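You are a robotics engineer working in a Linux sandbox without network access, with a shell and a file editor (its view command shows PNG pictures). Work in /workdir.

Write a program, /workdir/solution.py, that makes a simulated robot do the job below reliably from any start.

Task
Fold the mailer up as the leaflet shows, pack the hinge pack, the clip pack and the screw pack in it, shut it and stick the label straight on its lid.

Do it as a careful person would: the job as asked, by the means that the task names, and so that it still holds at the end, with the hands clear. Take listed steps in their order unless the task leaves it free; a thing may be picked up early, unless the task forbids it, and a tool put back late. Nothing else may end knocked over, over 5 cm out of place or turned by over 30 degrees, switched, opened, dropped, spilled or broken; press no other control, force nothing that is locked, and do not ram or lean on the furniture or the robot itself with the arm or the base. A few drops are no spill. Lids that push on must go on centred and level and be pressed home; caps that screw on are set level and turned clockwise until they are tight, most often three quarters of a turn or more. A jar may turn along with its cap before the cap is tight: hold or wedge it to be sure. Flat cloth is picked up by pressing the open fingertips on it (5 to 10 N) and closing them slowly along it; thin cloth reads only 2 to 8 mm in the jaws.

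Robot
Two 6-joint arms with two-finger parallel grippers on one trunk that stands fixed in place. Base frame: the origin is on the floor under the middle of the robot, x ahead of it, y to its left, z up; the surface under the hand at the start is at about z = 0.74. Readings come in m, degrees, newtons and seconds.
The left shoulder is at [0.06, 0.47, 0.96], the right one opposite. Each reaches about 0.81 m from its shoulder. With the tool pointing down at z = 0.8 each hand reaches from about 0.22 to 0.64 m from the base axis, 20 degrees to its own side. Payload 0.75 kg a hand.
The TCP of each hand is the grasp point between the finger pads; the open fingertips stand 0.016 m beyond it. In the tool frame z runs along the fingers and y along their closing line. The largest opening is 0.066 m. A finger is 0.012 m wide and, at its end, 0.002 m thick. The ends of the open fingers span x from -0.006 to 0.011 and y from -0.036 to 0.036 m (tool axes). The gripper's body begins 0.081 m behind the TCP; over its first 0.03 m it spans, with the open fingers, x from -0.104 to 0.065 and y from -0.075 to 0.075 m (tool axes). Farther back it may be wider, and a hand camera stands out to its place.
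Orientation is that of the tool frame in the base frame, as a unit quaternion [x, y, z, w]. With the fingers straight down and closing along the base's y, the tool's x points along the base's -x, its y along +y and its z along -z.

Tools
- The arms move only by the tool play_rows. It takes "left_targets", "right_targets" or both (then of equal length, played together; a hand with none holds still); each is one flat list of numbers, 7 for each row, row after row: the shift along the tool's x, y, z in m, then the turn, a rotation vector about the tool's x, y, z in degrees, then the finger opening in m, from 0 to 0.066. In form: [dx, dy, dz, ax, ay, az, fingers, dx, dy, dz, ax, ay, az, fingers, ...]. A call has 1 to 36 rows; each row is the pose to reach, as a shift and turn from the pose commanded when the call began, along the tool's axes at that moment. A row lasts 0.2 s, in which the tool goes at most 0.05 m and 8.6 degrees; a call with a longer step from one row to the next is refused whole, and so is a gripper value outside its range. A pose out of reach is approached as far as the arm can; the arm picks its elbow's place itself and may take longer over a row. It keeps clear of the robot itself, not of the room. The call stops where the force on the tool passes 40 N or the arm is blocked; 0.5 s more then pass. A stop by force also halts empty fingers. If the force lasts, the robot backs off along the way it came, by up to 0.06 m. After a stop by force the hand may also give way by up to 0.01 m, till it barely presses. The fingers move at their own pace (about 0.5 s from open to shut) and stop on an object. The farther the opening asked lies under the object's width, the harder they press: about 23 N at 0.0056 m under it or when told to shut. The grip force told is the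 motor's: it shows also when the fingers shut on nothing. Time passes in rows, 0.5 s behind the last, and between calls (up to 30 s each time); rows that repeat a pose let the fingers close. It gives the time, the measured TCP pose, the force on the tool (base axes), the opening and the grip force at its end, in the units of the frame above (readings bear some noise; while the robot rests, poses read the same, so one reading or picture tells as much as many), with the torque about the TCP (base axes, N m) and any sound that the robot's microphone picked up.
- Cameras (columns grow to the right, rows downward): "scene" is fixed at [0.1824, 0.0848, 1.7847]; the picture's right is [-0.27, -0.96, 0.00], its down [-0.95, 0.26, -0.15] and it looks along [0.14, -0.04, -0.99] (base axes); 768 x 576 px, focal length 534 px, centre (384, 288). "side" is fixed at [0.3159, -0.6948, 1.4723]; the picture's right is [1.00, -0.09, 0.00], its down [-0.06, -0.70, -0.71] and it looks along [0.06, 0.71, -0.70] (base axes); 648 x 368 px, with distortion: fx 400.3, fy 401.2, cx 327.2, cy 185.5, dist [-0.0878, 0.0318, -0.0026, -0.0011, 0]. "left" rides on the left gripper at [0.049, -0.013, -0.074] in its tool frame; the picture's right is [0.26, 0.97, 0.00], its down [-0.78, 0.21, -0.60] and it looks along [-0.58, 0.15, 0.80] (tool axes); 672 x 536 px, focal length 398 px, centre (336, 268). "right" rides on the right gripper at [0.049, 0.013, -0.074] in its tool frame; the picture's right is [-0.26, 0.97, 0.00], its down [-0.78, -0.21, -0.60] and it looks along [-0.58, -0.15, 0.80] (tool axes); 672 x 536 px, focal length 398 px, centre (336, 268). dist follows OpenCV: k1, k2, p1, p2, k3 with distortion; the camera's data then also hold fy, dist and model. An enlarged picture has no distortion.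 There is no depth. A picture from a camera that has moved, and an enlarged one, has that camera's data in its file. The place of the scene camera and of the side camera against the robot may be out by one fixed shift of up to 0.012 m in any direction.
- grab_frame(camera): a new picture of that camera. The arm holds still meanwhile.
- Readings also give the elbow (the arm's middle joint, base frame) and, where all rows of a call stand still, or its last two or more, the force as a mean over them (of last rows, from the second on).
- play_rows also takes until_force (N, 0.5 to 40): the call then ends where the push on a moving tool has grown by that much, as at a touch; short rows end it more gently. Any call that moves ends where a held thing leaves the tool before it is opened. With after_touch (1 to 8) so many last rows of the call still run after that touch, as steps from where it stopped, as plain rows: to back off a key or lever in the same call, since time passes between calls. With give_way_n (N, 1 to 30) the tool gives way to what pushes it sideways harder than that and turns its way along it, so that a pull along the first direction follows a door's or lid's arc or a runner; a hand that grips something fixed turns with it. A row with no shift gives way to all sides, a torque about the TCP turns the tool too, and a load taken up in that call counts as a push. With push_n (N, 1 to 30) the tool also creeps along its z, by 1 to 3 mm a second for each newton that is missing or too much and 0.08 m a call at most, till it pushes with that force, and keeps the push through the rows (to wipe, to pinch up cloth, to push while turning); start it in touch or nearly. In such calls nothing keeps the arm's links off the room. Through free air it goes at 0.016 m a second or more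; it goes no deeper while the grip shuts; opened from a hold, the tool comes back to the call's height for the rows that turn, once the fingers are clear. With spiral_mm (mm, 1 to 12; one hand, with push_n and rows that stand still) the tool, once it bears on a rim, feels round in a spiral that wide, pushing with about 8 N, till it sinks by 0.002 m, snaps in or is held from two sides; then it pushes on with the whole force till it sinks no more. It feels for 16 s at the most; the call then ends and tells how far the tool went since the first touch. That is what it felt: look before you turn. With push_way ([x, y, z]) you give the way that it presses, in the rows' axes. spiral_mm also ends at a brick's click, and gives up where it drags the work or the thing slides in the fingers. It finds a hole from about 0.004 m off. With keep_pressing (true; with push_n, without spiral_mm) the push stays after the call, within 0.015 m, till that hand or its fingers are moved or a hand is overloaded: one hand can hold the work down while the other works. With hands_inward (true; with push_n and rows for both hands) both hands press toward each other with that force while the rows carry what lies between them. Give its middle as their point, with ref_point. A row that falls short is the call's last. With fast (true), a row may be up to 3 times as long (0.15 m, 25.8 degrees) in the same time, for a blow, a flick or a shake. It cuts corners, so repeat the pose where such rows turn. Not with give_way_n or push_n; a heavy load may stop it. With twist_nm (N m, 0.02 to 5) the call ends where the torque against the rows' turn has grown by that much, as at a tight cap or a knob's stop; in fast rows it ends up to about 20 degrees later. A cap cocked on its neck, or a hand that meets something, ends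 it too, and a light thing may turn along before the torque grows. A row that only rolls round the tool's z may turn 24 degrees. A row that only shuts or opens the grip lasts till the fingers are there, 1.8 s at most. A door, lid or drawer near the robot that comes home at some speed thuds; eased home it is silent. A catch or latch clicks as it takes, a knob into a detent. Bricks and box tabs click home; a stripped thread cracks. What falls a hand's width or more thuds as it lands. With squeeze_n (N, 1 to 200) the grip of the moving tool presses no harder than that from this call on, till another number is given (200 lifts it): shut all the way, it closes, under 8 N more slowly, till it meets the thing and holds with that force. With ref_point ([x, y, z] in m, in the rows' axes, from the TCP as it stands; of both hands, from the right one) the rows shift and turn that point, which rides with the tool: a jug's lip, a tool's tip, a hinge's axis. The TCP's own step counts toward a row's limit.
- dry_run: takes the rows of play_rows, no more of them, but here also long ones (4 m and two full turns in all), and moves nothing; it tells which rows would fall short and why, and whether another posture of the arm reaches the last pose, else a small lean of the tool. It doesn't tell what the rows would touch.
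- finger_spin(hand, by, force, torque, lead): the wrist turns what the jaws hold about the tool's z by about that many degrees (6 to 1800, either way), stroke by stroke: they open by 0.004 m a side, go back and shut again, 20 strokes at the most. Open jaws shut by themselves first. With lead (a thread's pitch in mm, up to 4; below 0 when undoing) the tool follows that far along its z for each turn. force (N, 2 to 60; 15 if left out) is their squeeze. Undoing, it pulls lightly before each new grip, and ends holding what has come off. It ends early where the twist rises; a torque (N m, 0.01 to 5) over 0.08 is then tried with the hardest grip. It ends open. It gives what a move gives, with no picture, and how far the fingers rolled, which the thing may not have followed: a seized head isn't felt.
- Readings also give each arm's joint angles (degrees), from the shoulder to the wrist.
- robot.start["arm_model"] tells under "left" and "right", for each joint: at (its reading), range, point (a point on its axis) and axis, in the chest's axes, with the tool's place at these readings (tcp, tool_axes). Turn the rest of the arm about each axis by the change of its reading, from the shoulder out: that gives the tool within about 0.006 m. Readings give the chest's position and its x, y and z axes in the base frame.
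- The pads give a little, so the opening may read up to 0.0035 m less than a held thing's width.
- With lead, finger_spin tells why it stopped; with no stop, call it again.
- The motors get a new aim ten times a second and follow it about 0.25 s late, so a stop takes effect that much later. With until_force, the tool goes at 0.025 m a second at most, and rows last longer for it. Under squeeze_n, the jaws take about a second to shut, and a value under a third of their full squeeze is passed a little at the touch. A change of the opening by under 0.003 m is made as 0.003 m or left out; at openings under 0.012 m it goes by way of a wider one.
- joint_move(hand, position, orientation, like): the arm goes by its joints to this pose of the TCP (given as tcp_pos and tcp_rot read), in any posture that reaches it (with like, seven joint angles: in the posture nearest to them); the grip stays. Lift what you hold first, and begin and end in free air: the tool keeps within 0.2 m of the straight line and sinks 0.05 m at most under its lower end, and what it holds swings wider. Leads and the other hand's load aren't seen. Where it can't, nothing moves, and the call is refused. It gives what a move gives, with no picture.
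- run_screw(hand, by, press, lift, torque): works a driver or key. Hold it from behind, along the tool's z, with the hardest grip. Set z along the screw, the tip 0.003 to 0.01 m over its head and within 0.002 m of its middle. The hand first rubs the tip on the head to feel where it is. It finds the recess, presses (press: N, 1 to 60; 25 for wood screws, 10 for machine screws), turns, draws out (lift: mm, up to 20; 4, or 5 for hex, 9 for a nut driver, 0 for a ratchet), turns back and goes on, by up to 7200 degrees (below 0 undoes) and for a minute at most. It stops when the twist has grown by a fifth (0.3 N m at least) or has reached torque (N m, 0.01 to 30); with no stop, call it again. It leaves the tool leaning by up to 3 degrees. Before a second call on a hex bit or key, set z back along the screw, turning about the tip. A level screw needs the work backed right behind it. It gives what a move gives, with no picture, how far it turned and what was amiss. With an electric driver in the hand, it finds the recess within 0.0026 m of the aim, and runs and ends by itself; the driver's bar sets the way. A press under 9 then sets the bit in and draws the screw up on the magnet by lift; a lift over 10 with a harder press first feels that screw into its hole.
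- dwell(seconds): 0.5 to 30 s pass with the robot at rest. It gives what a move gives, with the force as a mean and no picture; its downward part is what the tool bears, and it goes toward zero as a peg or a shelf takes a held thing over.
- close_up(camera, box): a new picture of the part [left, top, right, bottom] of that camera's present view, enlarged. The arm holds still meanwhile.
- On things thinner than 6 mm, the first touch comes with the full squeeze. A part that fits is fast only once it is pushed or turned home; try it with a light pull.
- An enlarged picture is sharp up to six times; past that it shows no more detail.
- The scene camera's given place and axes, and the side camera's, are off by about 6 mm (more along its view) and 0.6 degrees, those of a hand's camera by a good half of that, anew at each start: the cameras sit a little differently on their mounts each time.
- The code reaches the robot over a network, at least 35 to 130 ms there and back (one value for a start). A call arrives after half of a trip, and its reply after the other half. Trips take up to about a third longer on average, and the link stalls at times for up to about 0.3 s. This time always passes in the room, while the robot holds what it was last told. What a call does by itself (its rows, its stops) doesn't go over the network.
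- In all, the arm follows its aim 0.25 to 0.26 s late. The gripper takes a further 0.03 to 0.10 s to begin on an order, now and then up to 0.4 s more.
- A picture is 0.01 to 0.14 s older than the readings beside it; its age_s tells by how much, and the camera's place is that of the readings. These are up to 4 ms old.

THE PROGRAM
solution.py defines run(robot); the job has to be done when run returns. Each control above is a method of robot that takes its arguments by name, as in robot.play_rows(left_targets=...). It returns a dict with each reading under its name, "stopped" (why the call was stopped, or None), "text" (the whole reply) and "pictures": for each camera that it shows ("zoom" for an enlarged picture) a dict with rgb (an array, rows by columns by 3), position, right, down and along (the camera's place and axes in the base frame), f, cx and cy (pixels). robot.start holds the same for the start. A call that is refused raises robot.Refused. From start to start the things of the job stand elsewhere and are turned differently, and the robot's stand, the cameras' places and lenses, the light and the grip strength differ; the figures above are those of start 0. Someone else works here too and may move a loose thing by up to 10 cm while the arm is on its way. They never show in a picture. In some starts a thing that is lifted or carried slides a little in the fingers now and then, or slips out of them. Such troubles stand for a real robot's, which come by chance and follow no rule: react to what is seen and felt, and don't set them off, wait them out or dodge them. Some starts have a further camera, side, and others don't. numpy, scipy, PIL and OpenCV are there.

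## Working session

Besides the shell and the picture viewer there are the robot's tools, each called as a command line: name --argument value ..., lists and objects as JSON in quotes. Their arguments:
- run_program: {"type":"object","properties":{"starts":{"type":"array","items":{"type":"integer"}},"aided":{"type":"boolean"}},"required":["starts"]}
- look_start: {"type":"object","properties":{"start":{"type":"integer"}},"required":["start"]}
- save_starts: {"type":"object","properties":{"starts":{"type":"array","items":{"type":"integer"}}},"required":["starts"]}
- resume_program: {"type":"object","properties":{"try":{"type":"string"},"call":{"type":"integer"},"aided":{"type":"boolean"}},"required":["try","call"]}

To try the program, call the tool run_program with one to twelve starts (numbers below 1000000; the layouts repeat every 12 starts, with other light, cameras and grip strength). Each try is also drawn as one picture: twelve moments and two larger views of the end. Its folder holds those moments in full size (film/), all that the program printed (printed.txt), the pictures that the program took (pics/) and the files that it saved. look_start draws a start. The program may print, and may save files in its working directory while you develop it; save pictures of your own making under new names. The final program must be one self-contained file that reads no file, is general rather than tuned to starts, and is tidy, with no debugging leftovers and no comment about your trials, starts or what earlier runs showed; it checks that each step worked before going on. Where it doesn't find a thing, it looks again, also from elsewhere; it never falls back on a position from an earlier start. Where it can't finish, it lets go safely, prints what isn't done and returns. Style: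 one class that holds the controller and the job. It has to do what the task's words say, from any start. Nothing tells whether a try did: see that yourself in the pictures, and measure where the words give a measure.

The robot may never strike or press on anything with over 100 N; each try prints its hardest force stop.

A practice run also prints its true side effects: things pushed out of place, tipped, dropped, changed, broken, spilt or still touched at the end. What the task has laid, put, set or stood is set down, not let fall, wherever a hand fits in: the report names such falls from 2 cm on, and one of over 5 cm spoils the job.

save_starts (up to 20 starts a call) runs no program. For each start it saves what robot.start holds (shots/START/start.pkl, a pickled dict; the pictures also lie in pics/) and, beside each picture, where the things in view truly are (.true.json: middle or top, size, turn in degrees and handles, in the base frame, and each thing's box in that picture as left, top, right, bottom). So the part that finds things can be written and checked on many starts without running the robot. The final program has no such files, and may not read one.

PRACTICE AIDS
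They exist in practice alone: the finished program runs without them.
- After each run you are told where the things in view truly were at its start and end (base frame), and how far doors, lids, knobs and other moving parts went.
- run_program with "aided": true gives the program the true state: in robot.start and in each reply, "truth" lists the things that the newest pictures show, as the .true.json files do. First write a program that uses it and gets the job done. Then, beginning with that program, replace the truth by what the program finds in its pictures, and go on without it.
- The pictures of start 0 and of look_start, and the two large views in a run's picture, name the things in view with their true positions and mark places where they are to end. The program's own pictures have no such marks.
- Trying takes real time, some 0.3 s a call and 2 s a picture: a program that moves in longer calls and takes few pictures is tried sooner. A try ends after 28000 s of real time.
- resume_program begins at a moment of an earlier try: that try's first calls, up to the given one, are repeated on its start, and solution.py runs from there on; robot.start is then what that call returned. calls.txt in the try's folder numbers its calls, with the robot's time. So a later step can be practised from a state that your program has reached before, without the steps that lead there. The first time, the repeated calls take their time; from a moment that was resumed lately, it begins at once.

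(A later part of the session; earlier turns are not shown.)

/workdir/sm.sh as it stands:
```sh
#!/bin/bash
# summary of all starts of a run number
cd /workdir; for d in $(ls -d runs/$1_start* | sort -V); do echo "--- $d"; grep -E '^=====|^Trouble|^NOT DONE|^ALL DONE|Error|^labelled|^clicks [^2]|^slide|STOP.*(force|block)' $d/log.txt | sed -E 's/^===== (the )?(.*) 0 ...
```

```bash
cd /workdir; ./sm.sh 143
```

```text
--- runs/143_start191
slide clip pack [313.46 277.21 756.77] [320.   330.   756.77] slide hinge pack [408.37 230.62 756.77] [440.   330.   756.77] Trouble with making room: a hand finds nothing to press on slide hinge pack [505.55 244.55 756.77] [500.   290.   756.77] walls; **back wall 1@300; left end; right end; hinge pack; clip pack; screw pack; tuck flap; left wing; right wing; shutting the lid; label; labelled (array([19.87,  0.6 , 56.55]), np.float64(-0.011968666114995585)) 1.0 pressing the label down; ALL DONE 
--- runs/143_start192
slide screw pack [396.23 308.28 756.46] [400.   330.   756.46] walls; left end; right end; hinge pack; clip pack; Trouble with the clip pack: the clip pack is not in the fingers **clip pack 1@591; **clip pack 2@628; slide clip pack [374.66 160.16 756.46] [300.   330.   756.46] **clip pack 3@647; screw pack; tuck flap; left wing; right wing; shutting the lid; label; labelled (array([19.96,  2.46, 56.63]), np.float64(0.030428144753784636)) 1.0 pressing the label down; ALL DONE 
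--- runs/143_start193
slide screw pack [445.42 280.22 756.55] [480.   290.   756.55] walls; left end; right end; hinge pack; clip pack; screw pack; tuck flap; left wing; right wing; shutting the lid; label; labelled (array([21.15,  2.09, 56.45]), np.float64(0.3187707971791838)) 1.0 pressing the label down; ALL DONE 
--- runs/143_start194
slide screw pack [388.24 270.38 756.57] [380.   350.   756.57] walls; left end; right end; hinge pack; clip pack; screw pack; tuck flap; left wing; right wing; shutting the lid; label; labelled (array([21.44,  2.24, 56.74]), np.float64(0.30124865184666305)) 1.0 pressing the label down; ALL DONE 
--- runs/143_start195
walls; left end; right end; hinge pack; Trouble with the hinge pack: a finger came down on the hinge pack **hinge pack 1@478; clip pack; screw pack; STOP 546 stopped in row 2 (left hand): the force on the tool passed its limit at 40 N (the readings are from after the stop); the commanded pose is no Trouble with the screw pack: stopped in row 2 (left hand): the force on the tool passed its limit at 40 N (the readings are from after the stop); the  **screw pack 1@553; tuck flap; left wing; right wing; shutting the lid; label; labelled (array([20.73, -1.68, 56.43]), np.float64(-0.12645230584615774)) 1.0 pressing the label down; ALL DONE 
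--- runs/143_start196
slide hinge pack [326.61 291.93 756.7 ] [300.  310.  756.7] slide clip pack [465.38 250.18 756.7 ] [420.  350.  756.7] walls; left end; right end; hinge pack; clip pack; screw pack; tuck flap; left wing; right wing; shutting the lid; label; labelled (array([20.63,  2.47, 56.72]), np.float64(-0.024889092336138674)) 1.0 pressing the label down; ALL DONE 
--- runs/143_start197
slide clip pack [487.   265.45 756.56] [380.   350.   756.56] walls; left end; right end; hinge pack; clip pack; screw pack; tuck flap; left wing; right wing; shutting the lid; label; labelled (array([20.09, -2.27, 56.11]), np.float64(0.48234448768937455)) 1.0 pressing the label down; ALL DONE 
--- runs/143_start198
slide hinge pack [341.42 303.97 756.51] [340.   330.   756.51] walls; left end; right end; hinge pack; clip pack; screw pack; tuck flap; left wing; right wing; **right wing 1@706; shutting the lid; label; labelled (array([18.89,  2.28, 56.18]), np.float64(0.22546953694512695)) 1.0 pressing the label down; ALL DONE 
--- runs/143_start199
slide clip pack [436.54 270.3  756.57] [420.   350.   756.57] walls; **back wall 1@267; left end; right end; hinge pack; clip pack; screw pack; tuck flap; left wing; right wing; shutting the lid; label; labelled (array([22.4 ,  0.72, 56.23]), np.float64(-0.07239309508335623)) 1.0 pressing the label down; ALL DONE 
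--- runs/143_start200
slide screw pack [562.24 206.65 756.51] [300.   290.   756.51] walls; **back wall 1@282; left end; right end; hinge pack; clip pack; screw pack; tuck flap; left wing; right wing; shutting the lid; label; labelled (array([22.29,  1.53, 56.44]), np.float64(-0.09797381799103277)) 1.0 pressing the label down; ALL DONE 
--- runs/143_start201
slide clip pack [347.77 277.31 756.4 ] [340.  350.  756.4] slide hinge pack [568.55 253.58 756.4 ] [540.  290.  756.4] walls; **back wall 1@301; left end; right end; hinge pack; clip pack; screw pack; tuck flap; left wing; right wing; shutting the lid; label; labelled (array([21.13, -0.53, 56.44]), np.float64(-0.010139222581869944)) 1.0 pressing the label down; ALL DONE 
--- runs/143_start202
slide hinge pack [445.49 249.7  756.68] [500.   290.   756.68] Trouble with making room: a hand finds nothing to press on slide hinge pack [521.32 245.95 756.68] [520.   290.   756.68] walls; left end; right end; hinge pack; clip pack; screw pack; tuck flap; left wing; right wing; shutting the lid; Trouble with shutting the lid: the lid does not go down **shutting the lid 1@795; label; labelled (array([19.77,  1.24, 56.76]), np.float64(0.5590764455186559)) 1.0 pressing the label down; ALL DONE 
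```

```bash
cd /workdir; W=150 ./seg.sh 143_start192 '===== the clip pack 0' 34 | grep -v '^  more'; echo; T=1 W=130 ./seg.sh 143_start202 '===== shutting the lid 0' 16; cat src/f_pack.py | sed -n 75,200p
```

```text
===== the clip pack 0 566 943.5
seen clip pack (array([576.24, 276.06, 739.46]), np.float64(75.17530506433478), array([70, 36, 17])) 11.679107309412137 [1.06 0.31 0.  ]
     fit 0.981 [383.5  33.6] -88.7 front=90 back=88
STOP 579 stopped in row 4 (left hand): the held thing left the tool; the commanded pose is now the measured one
Trouble with the clip pack: the clip pack is not in the fingers
     fit 0.381 [400.6   0.8] -88.6 front=90 back=88
     fit 0.985 [400.9 -13.5] -88.8 front=90 back=88
locate clip pack (array([389.85, 114.42, 739.46]), np.float64(2.521094805147922), array([70, 36, 17])) 7.581647500846478
===== the clip pack 1 591 982.6
     fit 0.982 [378.   40.7] -90.1 front=90 back=88
     fit 0.985 [375.9  42.4] -89.1 front=90 back=88
locate clip pack (array([374.66, 160.16, 739.46]), np.float64(0.9575322534920488), array([70, 36, 17])) 52.45278220446033
===== the clip pack 2 628 1033.1
seen clip pack (array([374.62, 161.11, 739.46]), np.float64(0.12709929662953412), array([70, 36, 17])) 8.311422514517192 [-0.04  0.95  0.  ]
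slide clip pack [374.66 160.16 756.46] [300.   330.   756.46]
     fit 0.989 [375.4  21.4] -93.9 front=90 back=88
locate clip pack (array([301.  , 332.03, 739.46]), np.float64(-0.9710663926637674), array([70, 36, 17])) 6.5625892329871
===== the clip pack 3 647 1061.0
     fit 0.982 [378.8  39.2] -90.2 front=90 back=88
seen clip pack (array([301.27, 332.26, 739.46]), np.float64(-1.0853759434057082), array([70, 36, 17])) 5.615462015113885 [0.27 0.22 0.  ]
     fit 0.985 [378.6  39.2] -90.3 front=90 back=88
     fit 0.982 [378.8  39.1] -90.2 front=90 back=88
locate clip pack (array([389.96,  85.63, 739.46]), np.float64(-0.38681023964981254), array([70, 36, 17])) 3.2078149646219174
locate screw pack (array([401.05, 331.49, 739.46]), np.float64(17.532363629342793), array([55, 36, 17])) 8.742768927863574
===== the screw pack 0 685 1119.2
seen screw pack (array([401.23, 331.45, 739.46]), np.float64(17.731670831593746), array([55, 36, 17])) 8.888415294822298 [ 0.18 -0.04  0.  ]
     fit 0.981 [378.6  39.2] -90.3 front=90 back=88
     fit 0.993 [379.7  35.9] -90.1 front=90 back=88
locate screw pack (array([394.13,  41.02, 739.46]), np.float64(-2.425056091427558), array([55, 36, 17])) 0.5594760238716243
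===== the tuck flap 0 704 1147.4
     fit 0.997 [381.   34.8] -90.9 front=90 back=88
     fit 0.87 [382.2  36.3] -91.1 front=90 back=90 tuck=60
===== the left wing 0 725 1186.8

===== shutting the lid 0 776 1281.5
~ 778 t=1285.9 r p=[ 87.9 -34.4  65.7] e=[-2.1 -2.4 -3.3] F=[0. 0. 0.] op=28
~ 779 t=1286.6 r p=[ 90.3 -30.6  69.5] e=[0.3 1.4 0.5] F=[0. 0. 0.] op=28
~ 780 t=1287.4 r p=[ 90.  -30.   69.9] e=[0.  2.  0.9] F=[0. 0. 0.] op=28
~ 781 t=1288.2 r p=[ 90.1 -33.5  70.1] e=[ 0.1 -1.5  1.1] F=[0. 0. 0.] op=28
~ 782 t=1288.9 r p=[ 90.8 -33.6  66.8] e=[ 0.8 -1.6 -2.2] F=[0. 0. 0.] op=28
~ 783 t=1290.7 r p=[ 87.2 -38.7  58.5] e=[-2.8 -6.7 -2.5] F=[ -1.3   0.  -16. ] op=28
~ 785 t=1294.1 l p=[  9.2  36.7 163.1] e=[ 2.1  4.1 14.5] F=[0. 0. 0.] op=66 | r p=[ 87.2 -38.6  58.4] e=[-2.8 -6.6 -2.6] F=[ -1.3
~ 786 t=1295.6 l p=[  9.3  -1.1 162.4] e=[ 2.3  0.2 15.6] F=[ 0.  -1.3 -0.4] op=66 | r p=[ 87.2 -38.7  58.5] e=[-2.8 -6.7 -2.5] F=
Trouble with shutting the lid: the lid does not go down
~ 787 t=1298.2 l p=[ -9.7   5.5 220.8] e=[-1.1 -1.1  1.4] F=[0. 0. 0.] op=66 | r p=[ 87.2 -38.8  58.5] e=[-2.8 -6.8 -2.5] F=[ -1.3
~ 788 t=1301.6 r p=[150.2 -32.5  97.8] e=[ 0.8 -0.5  0.3] F=[0. 0. 0.] op=38
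     fit 0.96 [380.8  38.3] -88.0 front=90 back=89 lid=3
     fit 0.996 [380.9  39.2] -88.2 front=90 back=91 lid=0
     fit 0.975 [380.8  38.1] -88.0 front=90 back=91
===== shutting the lid 1 795 1310.2
        """Track and tool axes for a fingertip that slides a pack: in the mailer to its place, else to a free spot."""
        def effort(track):
            crowding = [max(0, 62 - norm(points - place).min()) for place in track[1:]]
            return norm(track[-1] - start) + 2 * sum(crowding) + 6 * crowding[-1]

        foot, _, size = self.packs[name]
        start, points = self.local(foot) + size * UP, self.obstacles(h, name)
        if self.in_mailer(name):
            track = np.linspace(start, [*PACKS[name][3], start[2]], 3) + 3 * UP
        else:
            spots = A(list(product(range(300, 561, 20), range(290, 471, 20), [self.table])))
            track = min((np.linspace(start, self.local(spot) + size * UP, 3 + int(norm(spot - foot) / 20))
                         for spot in spots if not self.in_the_way(name, spot - foot, 12)), key=effort)
        tools = [pointing(azimuth - self.yaw, pitch, 180) for pitch in (78, 62) for azimuth in (-35, 0, -70, 35, -105)]
        return track, max(tools, key=lambda tool: min(
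            min(20, clearance(points, place, tool)) - 30 * (not self.easy(h, place, tool)) for place in track))

    def slide_pack(self, h, name):
        """Slides a pack with a fingertip on its top; the mailer is held if the pack lies in it."""
        if self.in_mailer(name):
            self.hold_end(OTHER[h])
            self.drag({h: self.plan_slide(h, name)}, 6)
            self.release(OTHER[h])
            return
        track, tool = self.plan_slide(h, name)
        if not self.still_there(h, name, track[0] - 10 * UP, tool):
            raise Trouble(f"the {name} has been moved")
        print('slide', name, self.world(track[0]), self.world(track[-1]))
        self.drag({h: self.plan_slide(h, name)}, 6)

    def make_room(self):
        """Slides packs aside that lie where the mailer's left end is to be folded."""
        self.todo = "making room"
        for _ in range(8):
            for name in PACKS:
                self.locate(name)
            hindering = [name for name in PACKS if self.in_the_way(name)]
            if not hindering:
                break
            self.venture(lambda: self.slide_pack("left", max(hindering, key=lambda name: self.packs[name][0][1])))
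            self.park("left")

    def grasp_for(self, h, name):
        """Fingertip place and tool axes with which a hand can take a pack by its long sides, or None."""
        foot, yaw, size = self.packs[name]
        place, points = self.local(foot) + (size[2] - 11 + 3 * self.in_mailer(name)) * UP, self.obstacles(h, name)

        def ease(tool):
            joints = [self.solve(h, place + way, tool) for way in (0, 62 * UP + 12 * tool[:, 0])]
            if any(q is None for q in joints):
                return -1
            return min(12, clearance(points, place, tool, size[1] + 20),
                       *(min(q[2] - 20, q[4] - 10, 175 - abs(q[5])) for q in joints))

        tools = (pointing(yaw - self.yaw + flip, pitch, 180) for pitch in (72, 81, 62) for flip in (0, 180))
        tool = max(tools, key=ease)
        return (place, tool) if ease(tool) > 3 else None

    def holding(self, h, name):
        if abs(self.opening(h) + 1.5 - self.packs[name][2][1]) > 5:
            raise Trouble(f"the {name} is not in the fingers")

    def close_in(self, h, name):
        """Brings a hand over a pack and checks its place from there; gives the grasp, or None if there is none."""
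        for _ in range(4):
            grasp = self.grasp_for(h, name)
            if grasp is None or self.still_there(h, name, *grasp):
                return self.grasp_for(h, name)
        raise Trouble(f"the {name} keeps moving")

    def take_pack(self, h, name, place, tool):
        """Grips a pack gently and lifts it clear."""
        self.fly(**{h: (place + 26 * UP, tool, self.packs[name][2][1] + 20)})
        self.settle(h, within=1.5)
        self.go(h, (place,), step=10)
        if self.lag(h)[2] > 4:
            raise Trouble(f"a finger came down on the {name}")
        self.go(h, (None, None, 0), (None,), (None,), squeeze_n=12)
        self.holding(h, name)
        self.go(h, (place + (34 + 42 * self.in_mailer(name)) * UP,), step=12)
        self.holding(h, name)

    def carry_pack(self, h, name):
        """Carries a pack to beside the mailer, where the hand has room to turn."""
        rows = self.route(h, A([270 * SIDE[h], -45, 55]), pointing(90, 88, 180), 0, name)
        joints = [self.goal[h]] + [row[0] for row in rows]
        self.play({h: [(a + (b - a) * k / 3, 0, 0 * UP) for a, b in zip(joints, joints[1:]) for k in (1, 2, 3)]})
        self.holding(h, name)

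    def put_pack(self, h, name):
        """Sets a pack down at its place in the mailer, the hand leaning off the side wall."""
        (x, y), size = PACKS[name][3], self.packs[name][2]
        place, tool = A([x, y, size[2] - 8 + abs(x) / 12]), turn("y", -x / 4) @ pointing(90, 72, 180)
        above = place + 68 * UP + [0, -16, 0]
        self.go(h, ([180 * SIDE[h], -40, above[2] + 6], pointing(90, 82, 180)), step=20)
        self.holding(h, name)
        self.check_place()
        self.go(h, (above, tool), step=20)
        self.holding(h, name)
        self.go(h, (place + 24 * UP,), step=15)
        self.settle(h, within=1.2)
        self.go(h, (place,), (None, None, None, -3 * UP), step=6)
        self.holding(h, name)
        self.go(h, (None, None, size[1] + 6, 0 * UP), (None,))
        self.go(h, (place - 25 * tool[:, 2],), (above + 15 * UP,), step=12)

    def set_down(self, h):
        """Lowers what a hand may hold till it bears on something."""
        while self.grip[h] == 0 and self.opening(h) > 10 and self.aim(h)[0][2] > 9 and self.lag(h)[2] < 5:
            self.go(h, (self.aim(h)[0] - 6 * UP,))

    def stow(self, h, name):
        """Puts a pack into the mailer, or slides it if the fingers have no room round it."""
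        self.laid.discard(name)
        grasp = self.close_in(h, name)
        if grasp is None:
            self.slide_pack(h, name)
        else:
            try:
                self.take_pack(h, name, *grasp)
                self.carry_pack(h, name)
                self.put_pack(h, name)
            except Trouble:
                self.set_down(h)
                raise
        self.laid.add(name)
```

```bash
cd /workdir && T=1 W=120 ./seg.sh 143_start192 '===== the clip pack 0' 24 | sed 's/ | r.*//'; sed -n '/^57[6-9] \|^58[0-6] /p' runs/143_start192/calls.txt | cut -c1-100; sed -n 1,74p src/f_pack.py
```

```text
===== the clip pack 0 566 943.5
seen clip pack (array([576.24, 276.06, 739.46]), np.float64(75.17530506433478), array([70, 36, 17])) 11.679107309412137 
~ 571 t=950.0 l p=[-235.9  200.4    7.3] e=[2.1 2.3 1.3] F=[0. 0. 0.] op=57
~ 572 t=952.7 l p=[-236.5  198.9    4.5] e=[ 1.5  0.8 -1.5] F=[0. 0. 0.] op=35
~ 573 t=953.9 l p=[-238.8  195.3   36.8] e=[-0.8 -2.8 -3.2] F=[0. 0. 0.] op=35
~ 575 t=964.0 l p=[-269.4  -45.5   55. ] e=[ 0.6 -0.5  0. ] F=[0. 0. 0.] op=35
~ 576 t=965.6 l p=[-180.5  -41.2   86.5] e=[-0.5 -1.2 -0.6] F=[0. 0. 0.] op=35
     fit 0.981 [383.5  33.6] -88.7 front=90 back=88
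~ 578 t=968.1 l p=[-51.4  -9.7  79.5] e=[-2.4  0.3 -1.6] F=[0. 0. 0.] op=35
STOP 579 stopped in row 4 (left hand): the held thing left the tool; the commanded pose is now the measured one
~ 580 t=971.9 l p=[-45.2   7.3  37.9] e=[3.8 1.3 0.8] F=[0. 0. 0.] op=12
~ 580 t=971.9 l p=[-45.2   7.3  37.9] e=[3.8 1.3 0.8] F=[0. 0. 0.] op=12
~ 581 t=972.8 l p=[-49.    5.8  37.5] e=[ 0.  -0.2  0.4] F=[0. 0. 0.] op=12
~ 582 t=974.3 l p=[-49.    9.5  23.5] e=[-0.   3.5 10.4] F=[ 0.  0. -3.] op=13
Trouble with the clip pack: the clip pack is not in the fingers
~ 583 t=977.1 l p=[-38.4 -14.8  80.7] e=[-2.5 -0.7 -2.8] F=[0. 0. 0.] op=22
     fit 0.381 [400.6   0.8] -88.6 front=90 back=88
     fit 0.985 [400.9 -13.5] -88.8 front=90 back=88
locate clip pack (array([389.85, 114.42, 739.46]), np.float64(2.521094805147922), array([70, 36, 17])) 7.581647500846478
===== the clip pack 1 591 982.6
~ 593 t=987.4 l p=[-86.9 -28.7  68.9] e=[-0.9 -0.7 -0.1] F=[0. 0. 0.] op=0
~ 594 t=988.1 l p=[-85.8 -27.3  69.1] e=[0.2 0.7 0.1] F=[0. 0. 0.] op=0
~ 595 t=989.0 r p=[ 85.6 -26.4  70.1] e=[-0.4  1.6  1.1] F=[0. 0. 0.] op=0
~ 596 t=989.7 r p=[ 86.4 -28.2  68.4] e=[ 0.4 -0.2 -0.6] F=[0. 0. 0.] op=0
576 965.6 s play_rows
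577 965.7 s close_up
578 968.1 s play_rows
579 971.1 s play_rows
580 971.9 s play_rows
581 972.8 s play_rows
582 974.3 s play_rows
583 977.1 s play_rows
584 981.1 s play_rows
585 981.8 s joint_move
586 982.6 s joint_move

    # ------------------------------------------------------------------ the packs
    def find_pack(self, view, name):
        """Where a view shows a pack: its foot in the base frame, its yaw and its size as it lies; or None."""
        channel, least, (length, width, height), _ = PACKS[name]
        own = view.soft[..., channel]
        mask = (own - np.delete(view.soft, channel, 2).max(2)) / (own + 20) > least
        mask = cv2.morphologyEx(mask.astype(np.uint8), cv2.MORPH_CLOSE, np.ones((7, 7), np.uint8))
        ways, found = A([turn("z", angle)[:2, 0] for angle in range(0, 360, 10)]).T, []
        for blob in cv2.findContours(mask, cv2.RETR_EXTERNAL, cv2.CHAIN_APPROX_SIMPLE)[0]:
            pixels = cv2.convexHull(blob)[:, 0] + 0.5
            outline = view.point(pixels, self.table + height)
            middle, area = outline.mean(0), cv2.contourArea(outline[:, :2].astype(np.float32))
            ahead = (middle - view.place) @ view.axes[:, 2] > 0
            if not (ahead and 0.25 < area / (length * width) < 3 and 170 < middle[0] < 760 and abs(middle[1]) < 640):
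                continue
            scale = norm(middle - view.place) / view.f
            lidward = unit(view.pixel(middle + turn("z", self.yaw)[:, 1]) - view.pixel(middle)) @ ways > 0.1
            slack = np.where(lidward & self.over_floor(middle), 0, np.inf)      # the lid may hide its far end
            for size, yaw in product(A([(length, width, height), (length, height, width)]), (0, 60, 120)):
                def misfit(x):
                    corners = (CUBE * size) @ turn("z", x[2]).T + [x[0], x[1], self.table]
                    return scale * np.minimum(slack, (view.pixel(corners) @ ways).max(0) - (pixels @ ways).max(0) - 0.5)
                fit = least_squares(misfit, [*middle[:2], yaw], loss="cauchy", f_scale=1.5, max_nfev=30)
                found.append((fit.cost + 25 * (size[2] > height), A([*fit.x[:2], self.table]), fit.x[2], size))
        self.cost = min(found, key=lambda f: f[0])[0] if found else None
        return min(found, key=lambda f: f[0])[1:] if found else None

    def locate(self, name):
        """Notes where a pack lies, by the scene camera or else by the left hand's from several places."""
        for view in self.looks("left", (400, 570), (430, 150), (300, 300), (430, 400), (280, 500), (330, 0)):
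            seen = self.find_pack(view, name)
            if seen and not view.hand:
                seen = self.find_pack(self.scene_view(seen[0], 300), name)
            if seen:
                self.packs[name] = seen
                print('locate', name, seen, self.cost)
                return
        raise Trouble(f"the {name} is not to be seen")

    def still_there(self, h, name, place, tool):
        """Brings a hand over a place on a pack and measures the pack from there; tells whether it lay as expected."""
        foot, yaw, _ = self.packs[name]
        self.fly(**{h: (place + 62 * UP + 12 * tool[:, 0], tool, 66)})
        self.call("dwell", seconds=0.5)
        seen = self.find_pack(self.hand_view(h), name)
        if seen is None:
            raise Trouble(f"the {name} is not where it was")
        self.packs[name] = seen
        print('seen', name, seen, self.cost, seen[0] - foot)
        return norm(seen[0] - foot) < 14 and abs(wrap(seen[1] - yaw, 180)) < 20

    def pack_top(self, name):
        """Points on a pack's top, in the base frame."""
        foot, yaw, size = self.packs[name]
        return foot + (PACK_TOP * size) @ turn("z", yaw).T

    def in_the_way(self, name, shift=0, margin=0):
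        """Whether a pack would hinder the folding, once it is shifted so."""
        top = (self.pack_top(name) + shift)[:, None, :2]
        return (abs(top - WORK_AREAS[:, 0]) < WORK_AREAS[:, 1] + margin).all(-1).any()

    def over_floor(self, place):
        return (abs(self.local(place)[:2]) < [90, 54]).all()

    def in_mailer(self, name):
        return self.over_floor(self.packs[name][0])

    def stowed(self, name):
        """Whether a pack lies at its place in the mailer and leaves room for wings and tuck flap."""
        top = self.local(self.pack_top(name))[:, :2]
        return (abs(top - [0, 14]) < [82, 50]).all() and abs(top[:, 0].mean() - PACKS[name][3][0]) < 14

    def plan_slide(self, h, name):
```

```bash
cd /workdir && wc -l src/*.py && cat src/f_pack.py
```

```text
   360 src/a_head.py
   280 src/b_ctl.py
   223 src/c_cal.py
   178 src/c_see.py
   147 src/d_place.py
   142 src/dev.py
   292 src/e_fold.py
   200 src/f_pack.py
   111 src/g_shut.py
   144 src/h_label.py
    72 src/i_job.py
    16 src/z_run.py
  2165 total

    # ------------------------------------------------------------------ the packs
    def find_pack(self, view, name):
        """Where a view shows a pack: its foot in the base frame, its yaw and its size as it lies; or None."""
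        channel, least, (length, width, height), _ = PACKS[name]
        own = view.soft[..., channel]
        mask = (own - np.delete(view.soft, channel, 2).max(2)) / (own + 20) > least
        mask = cv2.morphologyEx(mask.astype(np.uint8), cv2.MORPH_CLOSE, np.ones((7, 7), np.uint8))
        ways, found = A([turn("z", angle)[:2, 0] for angle in range(0, 360, 10)]).T, []
        for blob in cv2.findContours(mask, cv2.RETR_EXTERNAL, cv2.CHAIN_APPROX_SIMPLE)[0]:
            pixels = cv2.convexHull(blob)[:, 0] + 0.5
            outline = view.point(pixels, self.table + height)
            middle, area = outline.mean(0), cv2.contourArea(outline[:, :2].astype(np.float32))
            ahead = (middle - view.place) @ view.axes[:, 2] > 0
            if not (ahead and 0.25 < area / (length * width) < 3 and 170 < middle[0] < 760 and abs(middle[1]) < 640):
                continue
            scale = norm(middle - view.place) / view.f
            lidward = unit(view.pixel(middle + turn("z", self.yaw)[:, 1]) - view.pixel(middle)) @ ways > 0.1
            slack = np.where(lidward & self.over_floor(middle), 0, np.inf)      # the lid may hide its far end
            for size, yaw in product(A([(length, width, height), (length, height, width)]), (0, 60, 120)):
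                def misfit(x):
                    corners = (CUBE * size) @ turn("z", x[2]).T + [x[0], x[1], self.table]
                    return scale * np.minimum(slack, (view.pixel(corners) @ ways).max(0) - (pixels @ ways).max(0) - 0.5)
                fit = least_squares(misfit, [*middle[:2], yaw], loss="cauchy", f_scale=1.5, max_nfev=30)
                found.append((fit.cost + 25 * (size[2] > height), A([*fit.x[:2], self.table]), fit.x[2], size))
        self.cost = min(found, key=lambda f: f[0])[0] if found else None
        return min(found, key=lambda f: f[0])[1:] if found else None

    def locate(self, name):
        """Notes where a pack lies, by the scene camera or else by the left hand's from several places."""
        for view in self.looks("left", (400, 570), (430, 150), (300, 300), (430, 400), (280, 500), (330, 0)):
            seen = self.find_pack(view, name)
            if seen and not view.hand:
                seen = self.find_pack(self.scene_view(seen[0], 300), name)
            if seen:
                self.packs[name] = seen
                print('locate', name, seen, self.cost)
                return
        raise Trouble(f"the {name} is not to be seen")

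    def still_there(self, h, name, place, tool):
        """Brings a hand over a place on a pack and measures the pack from there; tells whether it lay as expected."""
        foot, yaw, _ = self.packs[name]
        self.fly(**{h: (place + 62 * UP + 12 * tool[:, 0], tool, 66)})
        self.call("dwell", seconds=0.5)
        seen = self.find_pack(self.hand_view(h), name)
        if seen is None:
            raise Trouble(f"the {name} is not where it was")
        self.packs[name] = seen
        print('seen', name, seen, self.cost, seen[0] - foot)
        return norm(seen[0] - foot) < 14 and abs(wrap(seen[1] - yaw, 180)) < 20

    def pack_top(self, name):
        """Points on a pack's top, in the base frame."""
        foot, yaw, size = self.packs[name]
        return foot + (PACK_TOP * size) @ turn("z", yaw).T

    def in_the_way(self, name, shift=0, margin=0):
        """Whether a pack would hinder the folding, once it is shifted so."""
        top = (self.pack_top(name) + shift)[:, None, :2]
        return (abs(top - WORK_AREAS[:, 0]) < WORK_AREAS[:, 1] + margin).all(-1).any()

    def over_floor(self, place):
        return (abs(self.local(place)[:2]) < [90, 54]).all()

    def in_mailer(self, name):
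        return self.over_floor(self.packs[name][0])

    def stowed(self, name):
        """Whether a pack lies at its place in the mailer and leaves room for wings and tuck flap."""
        top = self.local(self.pack_top(name))[:, :2]
        return (abs(top - [0, 14]) < [82, 50]).all() and abs(top[:, 0].mean() - PACKS[name][3][0]) < 14

    def plan_slide(self, h, name):
        """Track and tool axes for a fingertip that slides a pack: in the mailer to its place, else to a free spot."""
        def effort(track):
            crowding = [max(0, 62 - norm(points - place).min()) for place in track[1:]]
            return norm(track[-1] - start) + 2 * sum(crowding) + 6 * crowding[-1]

        foot, _, size = self.packs[name]
        start, points = self.local(foot) + size * UP, self.obstacles(h, name)
        if self.in_mailer(name):
            track = np.linspace(start, [*PACKS[name][3], start[2]], 3) + 3 * UP
        else:
            spots = A(list(product(range(300, 561, 20), range(290, 471, 20), [self.table])))
            track = min((np.linspace(start, self.local(spot) + size * UP, 3 + int(norm(spot - foot) / 20))
                         for spot in spots if not self.in_the_way(name, spot - foot, 12)), key=effort)
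        tools = [pointing(azimuth - self.yaw, pitch, 180) for pitch in (78, 62) for azimuth in (-35, 0, -70, 35, -105)]
        return track, max(tools, key=lambda tool: min(
            min(20, clearance(points, place, tool)) - 30 * (not self.easy(h, place, tool)) for place in track))

    def slide_pack(self, h, name):
        """Slides a pack with a fingertip on its top; the mailer is held if the pack lies in it."""
        if self.in_mailer(name):
            self.hold_end(OTHER[h])
            self.drag({h: self.plan_slide(h, name)}, 6)
            self.release(OTHER[h])
            return
        track, tool = self.plan_slide(h, name)
        if not self.still_there(h, name, track[0] - 10 * UP, tool):
            raise Trouble(f"the {name} has been moved")
        print('slide', name, self.world(track[0]), self.world(track[-1]))
        self.drag({h: self.plan_slide(h, name)}, 6)

    def make_room(self):
        """Slides packs aside that lie where the mailer's left end is to be folded."""
        self.todo = "making room"
        for _ in range(8):
            for name in PACKS:
                self.locate(name)
            hindering = [name for name in PACKS if self.in_the_way(name)]
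            if not hindering:
                break
            self.venture(lambda: self.slide_pack("left", max(hindering, key=lambda name: self.packs[name][0][1])))
            self.park("left")

    def grasp_for(self, h, name):
        """Fingertip place and tool axes with which a hand can take a pack by its long sides, or None."""
        foot, yaw, size = self.packs[name]
        place, points = self.local(foot) + (size[2] - 11 + 3 * self.in_mailer(name)) * UP, self.obstacles(h, name)

        def ease(tool):
            joints = [self.solve(h, place + way, tool) for way in (0, 62 * UP + 12 * tool[:, 0])]
            if any(q is None for q in joints):
                return -1
            return min(12, clearance(points, place, tool, size[1] + 20),
                       *(min(q[2] - 20, q[4] - 10, 175 - abs(q[5])) for q in joints))

        tools = (pointing(yaw - self.yaw + flip, pitch, 180) for pitch in (72, 81, 62) for flip in (0, 180))
        tool = max(tools, key=ease)
        return (place, tool) if ease(tool) > 3 else None

    def holding(self, h, name):
        if abs(self.opening(h) + 1.5 - self.packs[name][2][1]) > 5:
            raise Trouble(f"the {name} is not in the fingers")

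    def close_in(self, h, name):
        """Brings a hand over a pack and checks its place from there; gives the grasp, or None if there is none."""
        for _ in range(4):
            grasp = self.grasp_for(h, name)
            if grasp is None or self.still_there(h, name, *grasp):
                return self.grasp_for(h, name)
        raise Trouble(f"the {name} keeps moving")

    def take_pack(self, h, name, place, tool):
        """Grips a pack gently and lifts it clear."""
        self.fly(**{h: (place + 26 * UP, tool, self.packs[name][2][1] + 20)})
        self.settle(h, within=1.5)
        self.go(h, (place,), step=10)
        if self.lag(h)[2] > 4:
            raise Trouble(f"a finger came down on the {name}")
        self.go(h, (None, None, 0), (None,), (None,), squeeze_n=12)
        self.holding(h, name)
        self.go(h, (place + (34 + 42 * self.in_mailer(name)) * UP,), step=12)
        self.holding(h, name)

    def carry_pack(self, h, name):
        """Carries a pack to beside the mailer, where the hand has room to turn."""
        rows = self.route(h, A([270 * SIDE[h], -45, 55]), pointing(90, 88, 180), 0, name)
        joints = [self.goal[h]] + [row[0] for row in rows]
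        self.play({h: [(a + (b - a) * k / 3, 0, 0 * UP) for a, b in zip(joints, joints[1:]) for k in (1, 2, 3)]})
        self.holding(h, name)

    def put_pack(self, h, name):
        """Sets a pack down at its place in the mailer, the hand leaning off the side wall."""
        (x, y), size = PACKS[name][3], self.packs[name][2]
        place, tool = A([x, y, size[2] - 8 + abs(x) / 12]), turn("y", -x / 4) @ pointing(90, 72, 180)
        above = place + 68 * UP + [0, -16, 0]
        self.go(h, ([180 * SIDE[h], -40, above[2] + 6], pointing(90, 82, 180)), step=20)
        self.holding(h, name)
        self.check_place()
        self.go(h, (above, tool), step=20)
        self.holding(h, name)
        self.go(h, (place + 24 * UP,), step=15)
        self.settle(h, within=1.2)
        self.go(h, (place,), (None, None, None, -3 * UP), step=6)
        self.holding(h, name)
        self.go(h, (None, None, size[1] + 6, 0 * UP), (None,))
        self.go(h, (place - 25 * tool[:, 2],), (above + 15 * UP,), step=12)

    def set_down(self, h):
        """Lowers what a hand may hold till it bears on something."""
        while self.grip[h] == 0 and self.opening(h) > 10 and self.aim(h)[0][2] > 9 and self.lag(h)[2] < 5:
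            self.go(h, (self.aim(h)[0] - 6 * UP,))

    def stow(self, h, name):
        """Puts a pack into the mailer, or slides it if the fingers have no room round it."""
        self.laid.discard(name)
        grasp = self.close_in(h, name)
        if grasp is None:
            self.slide_pack(h, name)
        else:
            try:
                self.take_pack(h, name, *grasp)
                self.carry_pack(h, name)
                self.put_pack(h, name)
            except Trouble:
                self.set_down(h)
                raise
        self.laid.add(name)
```

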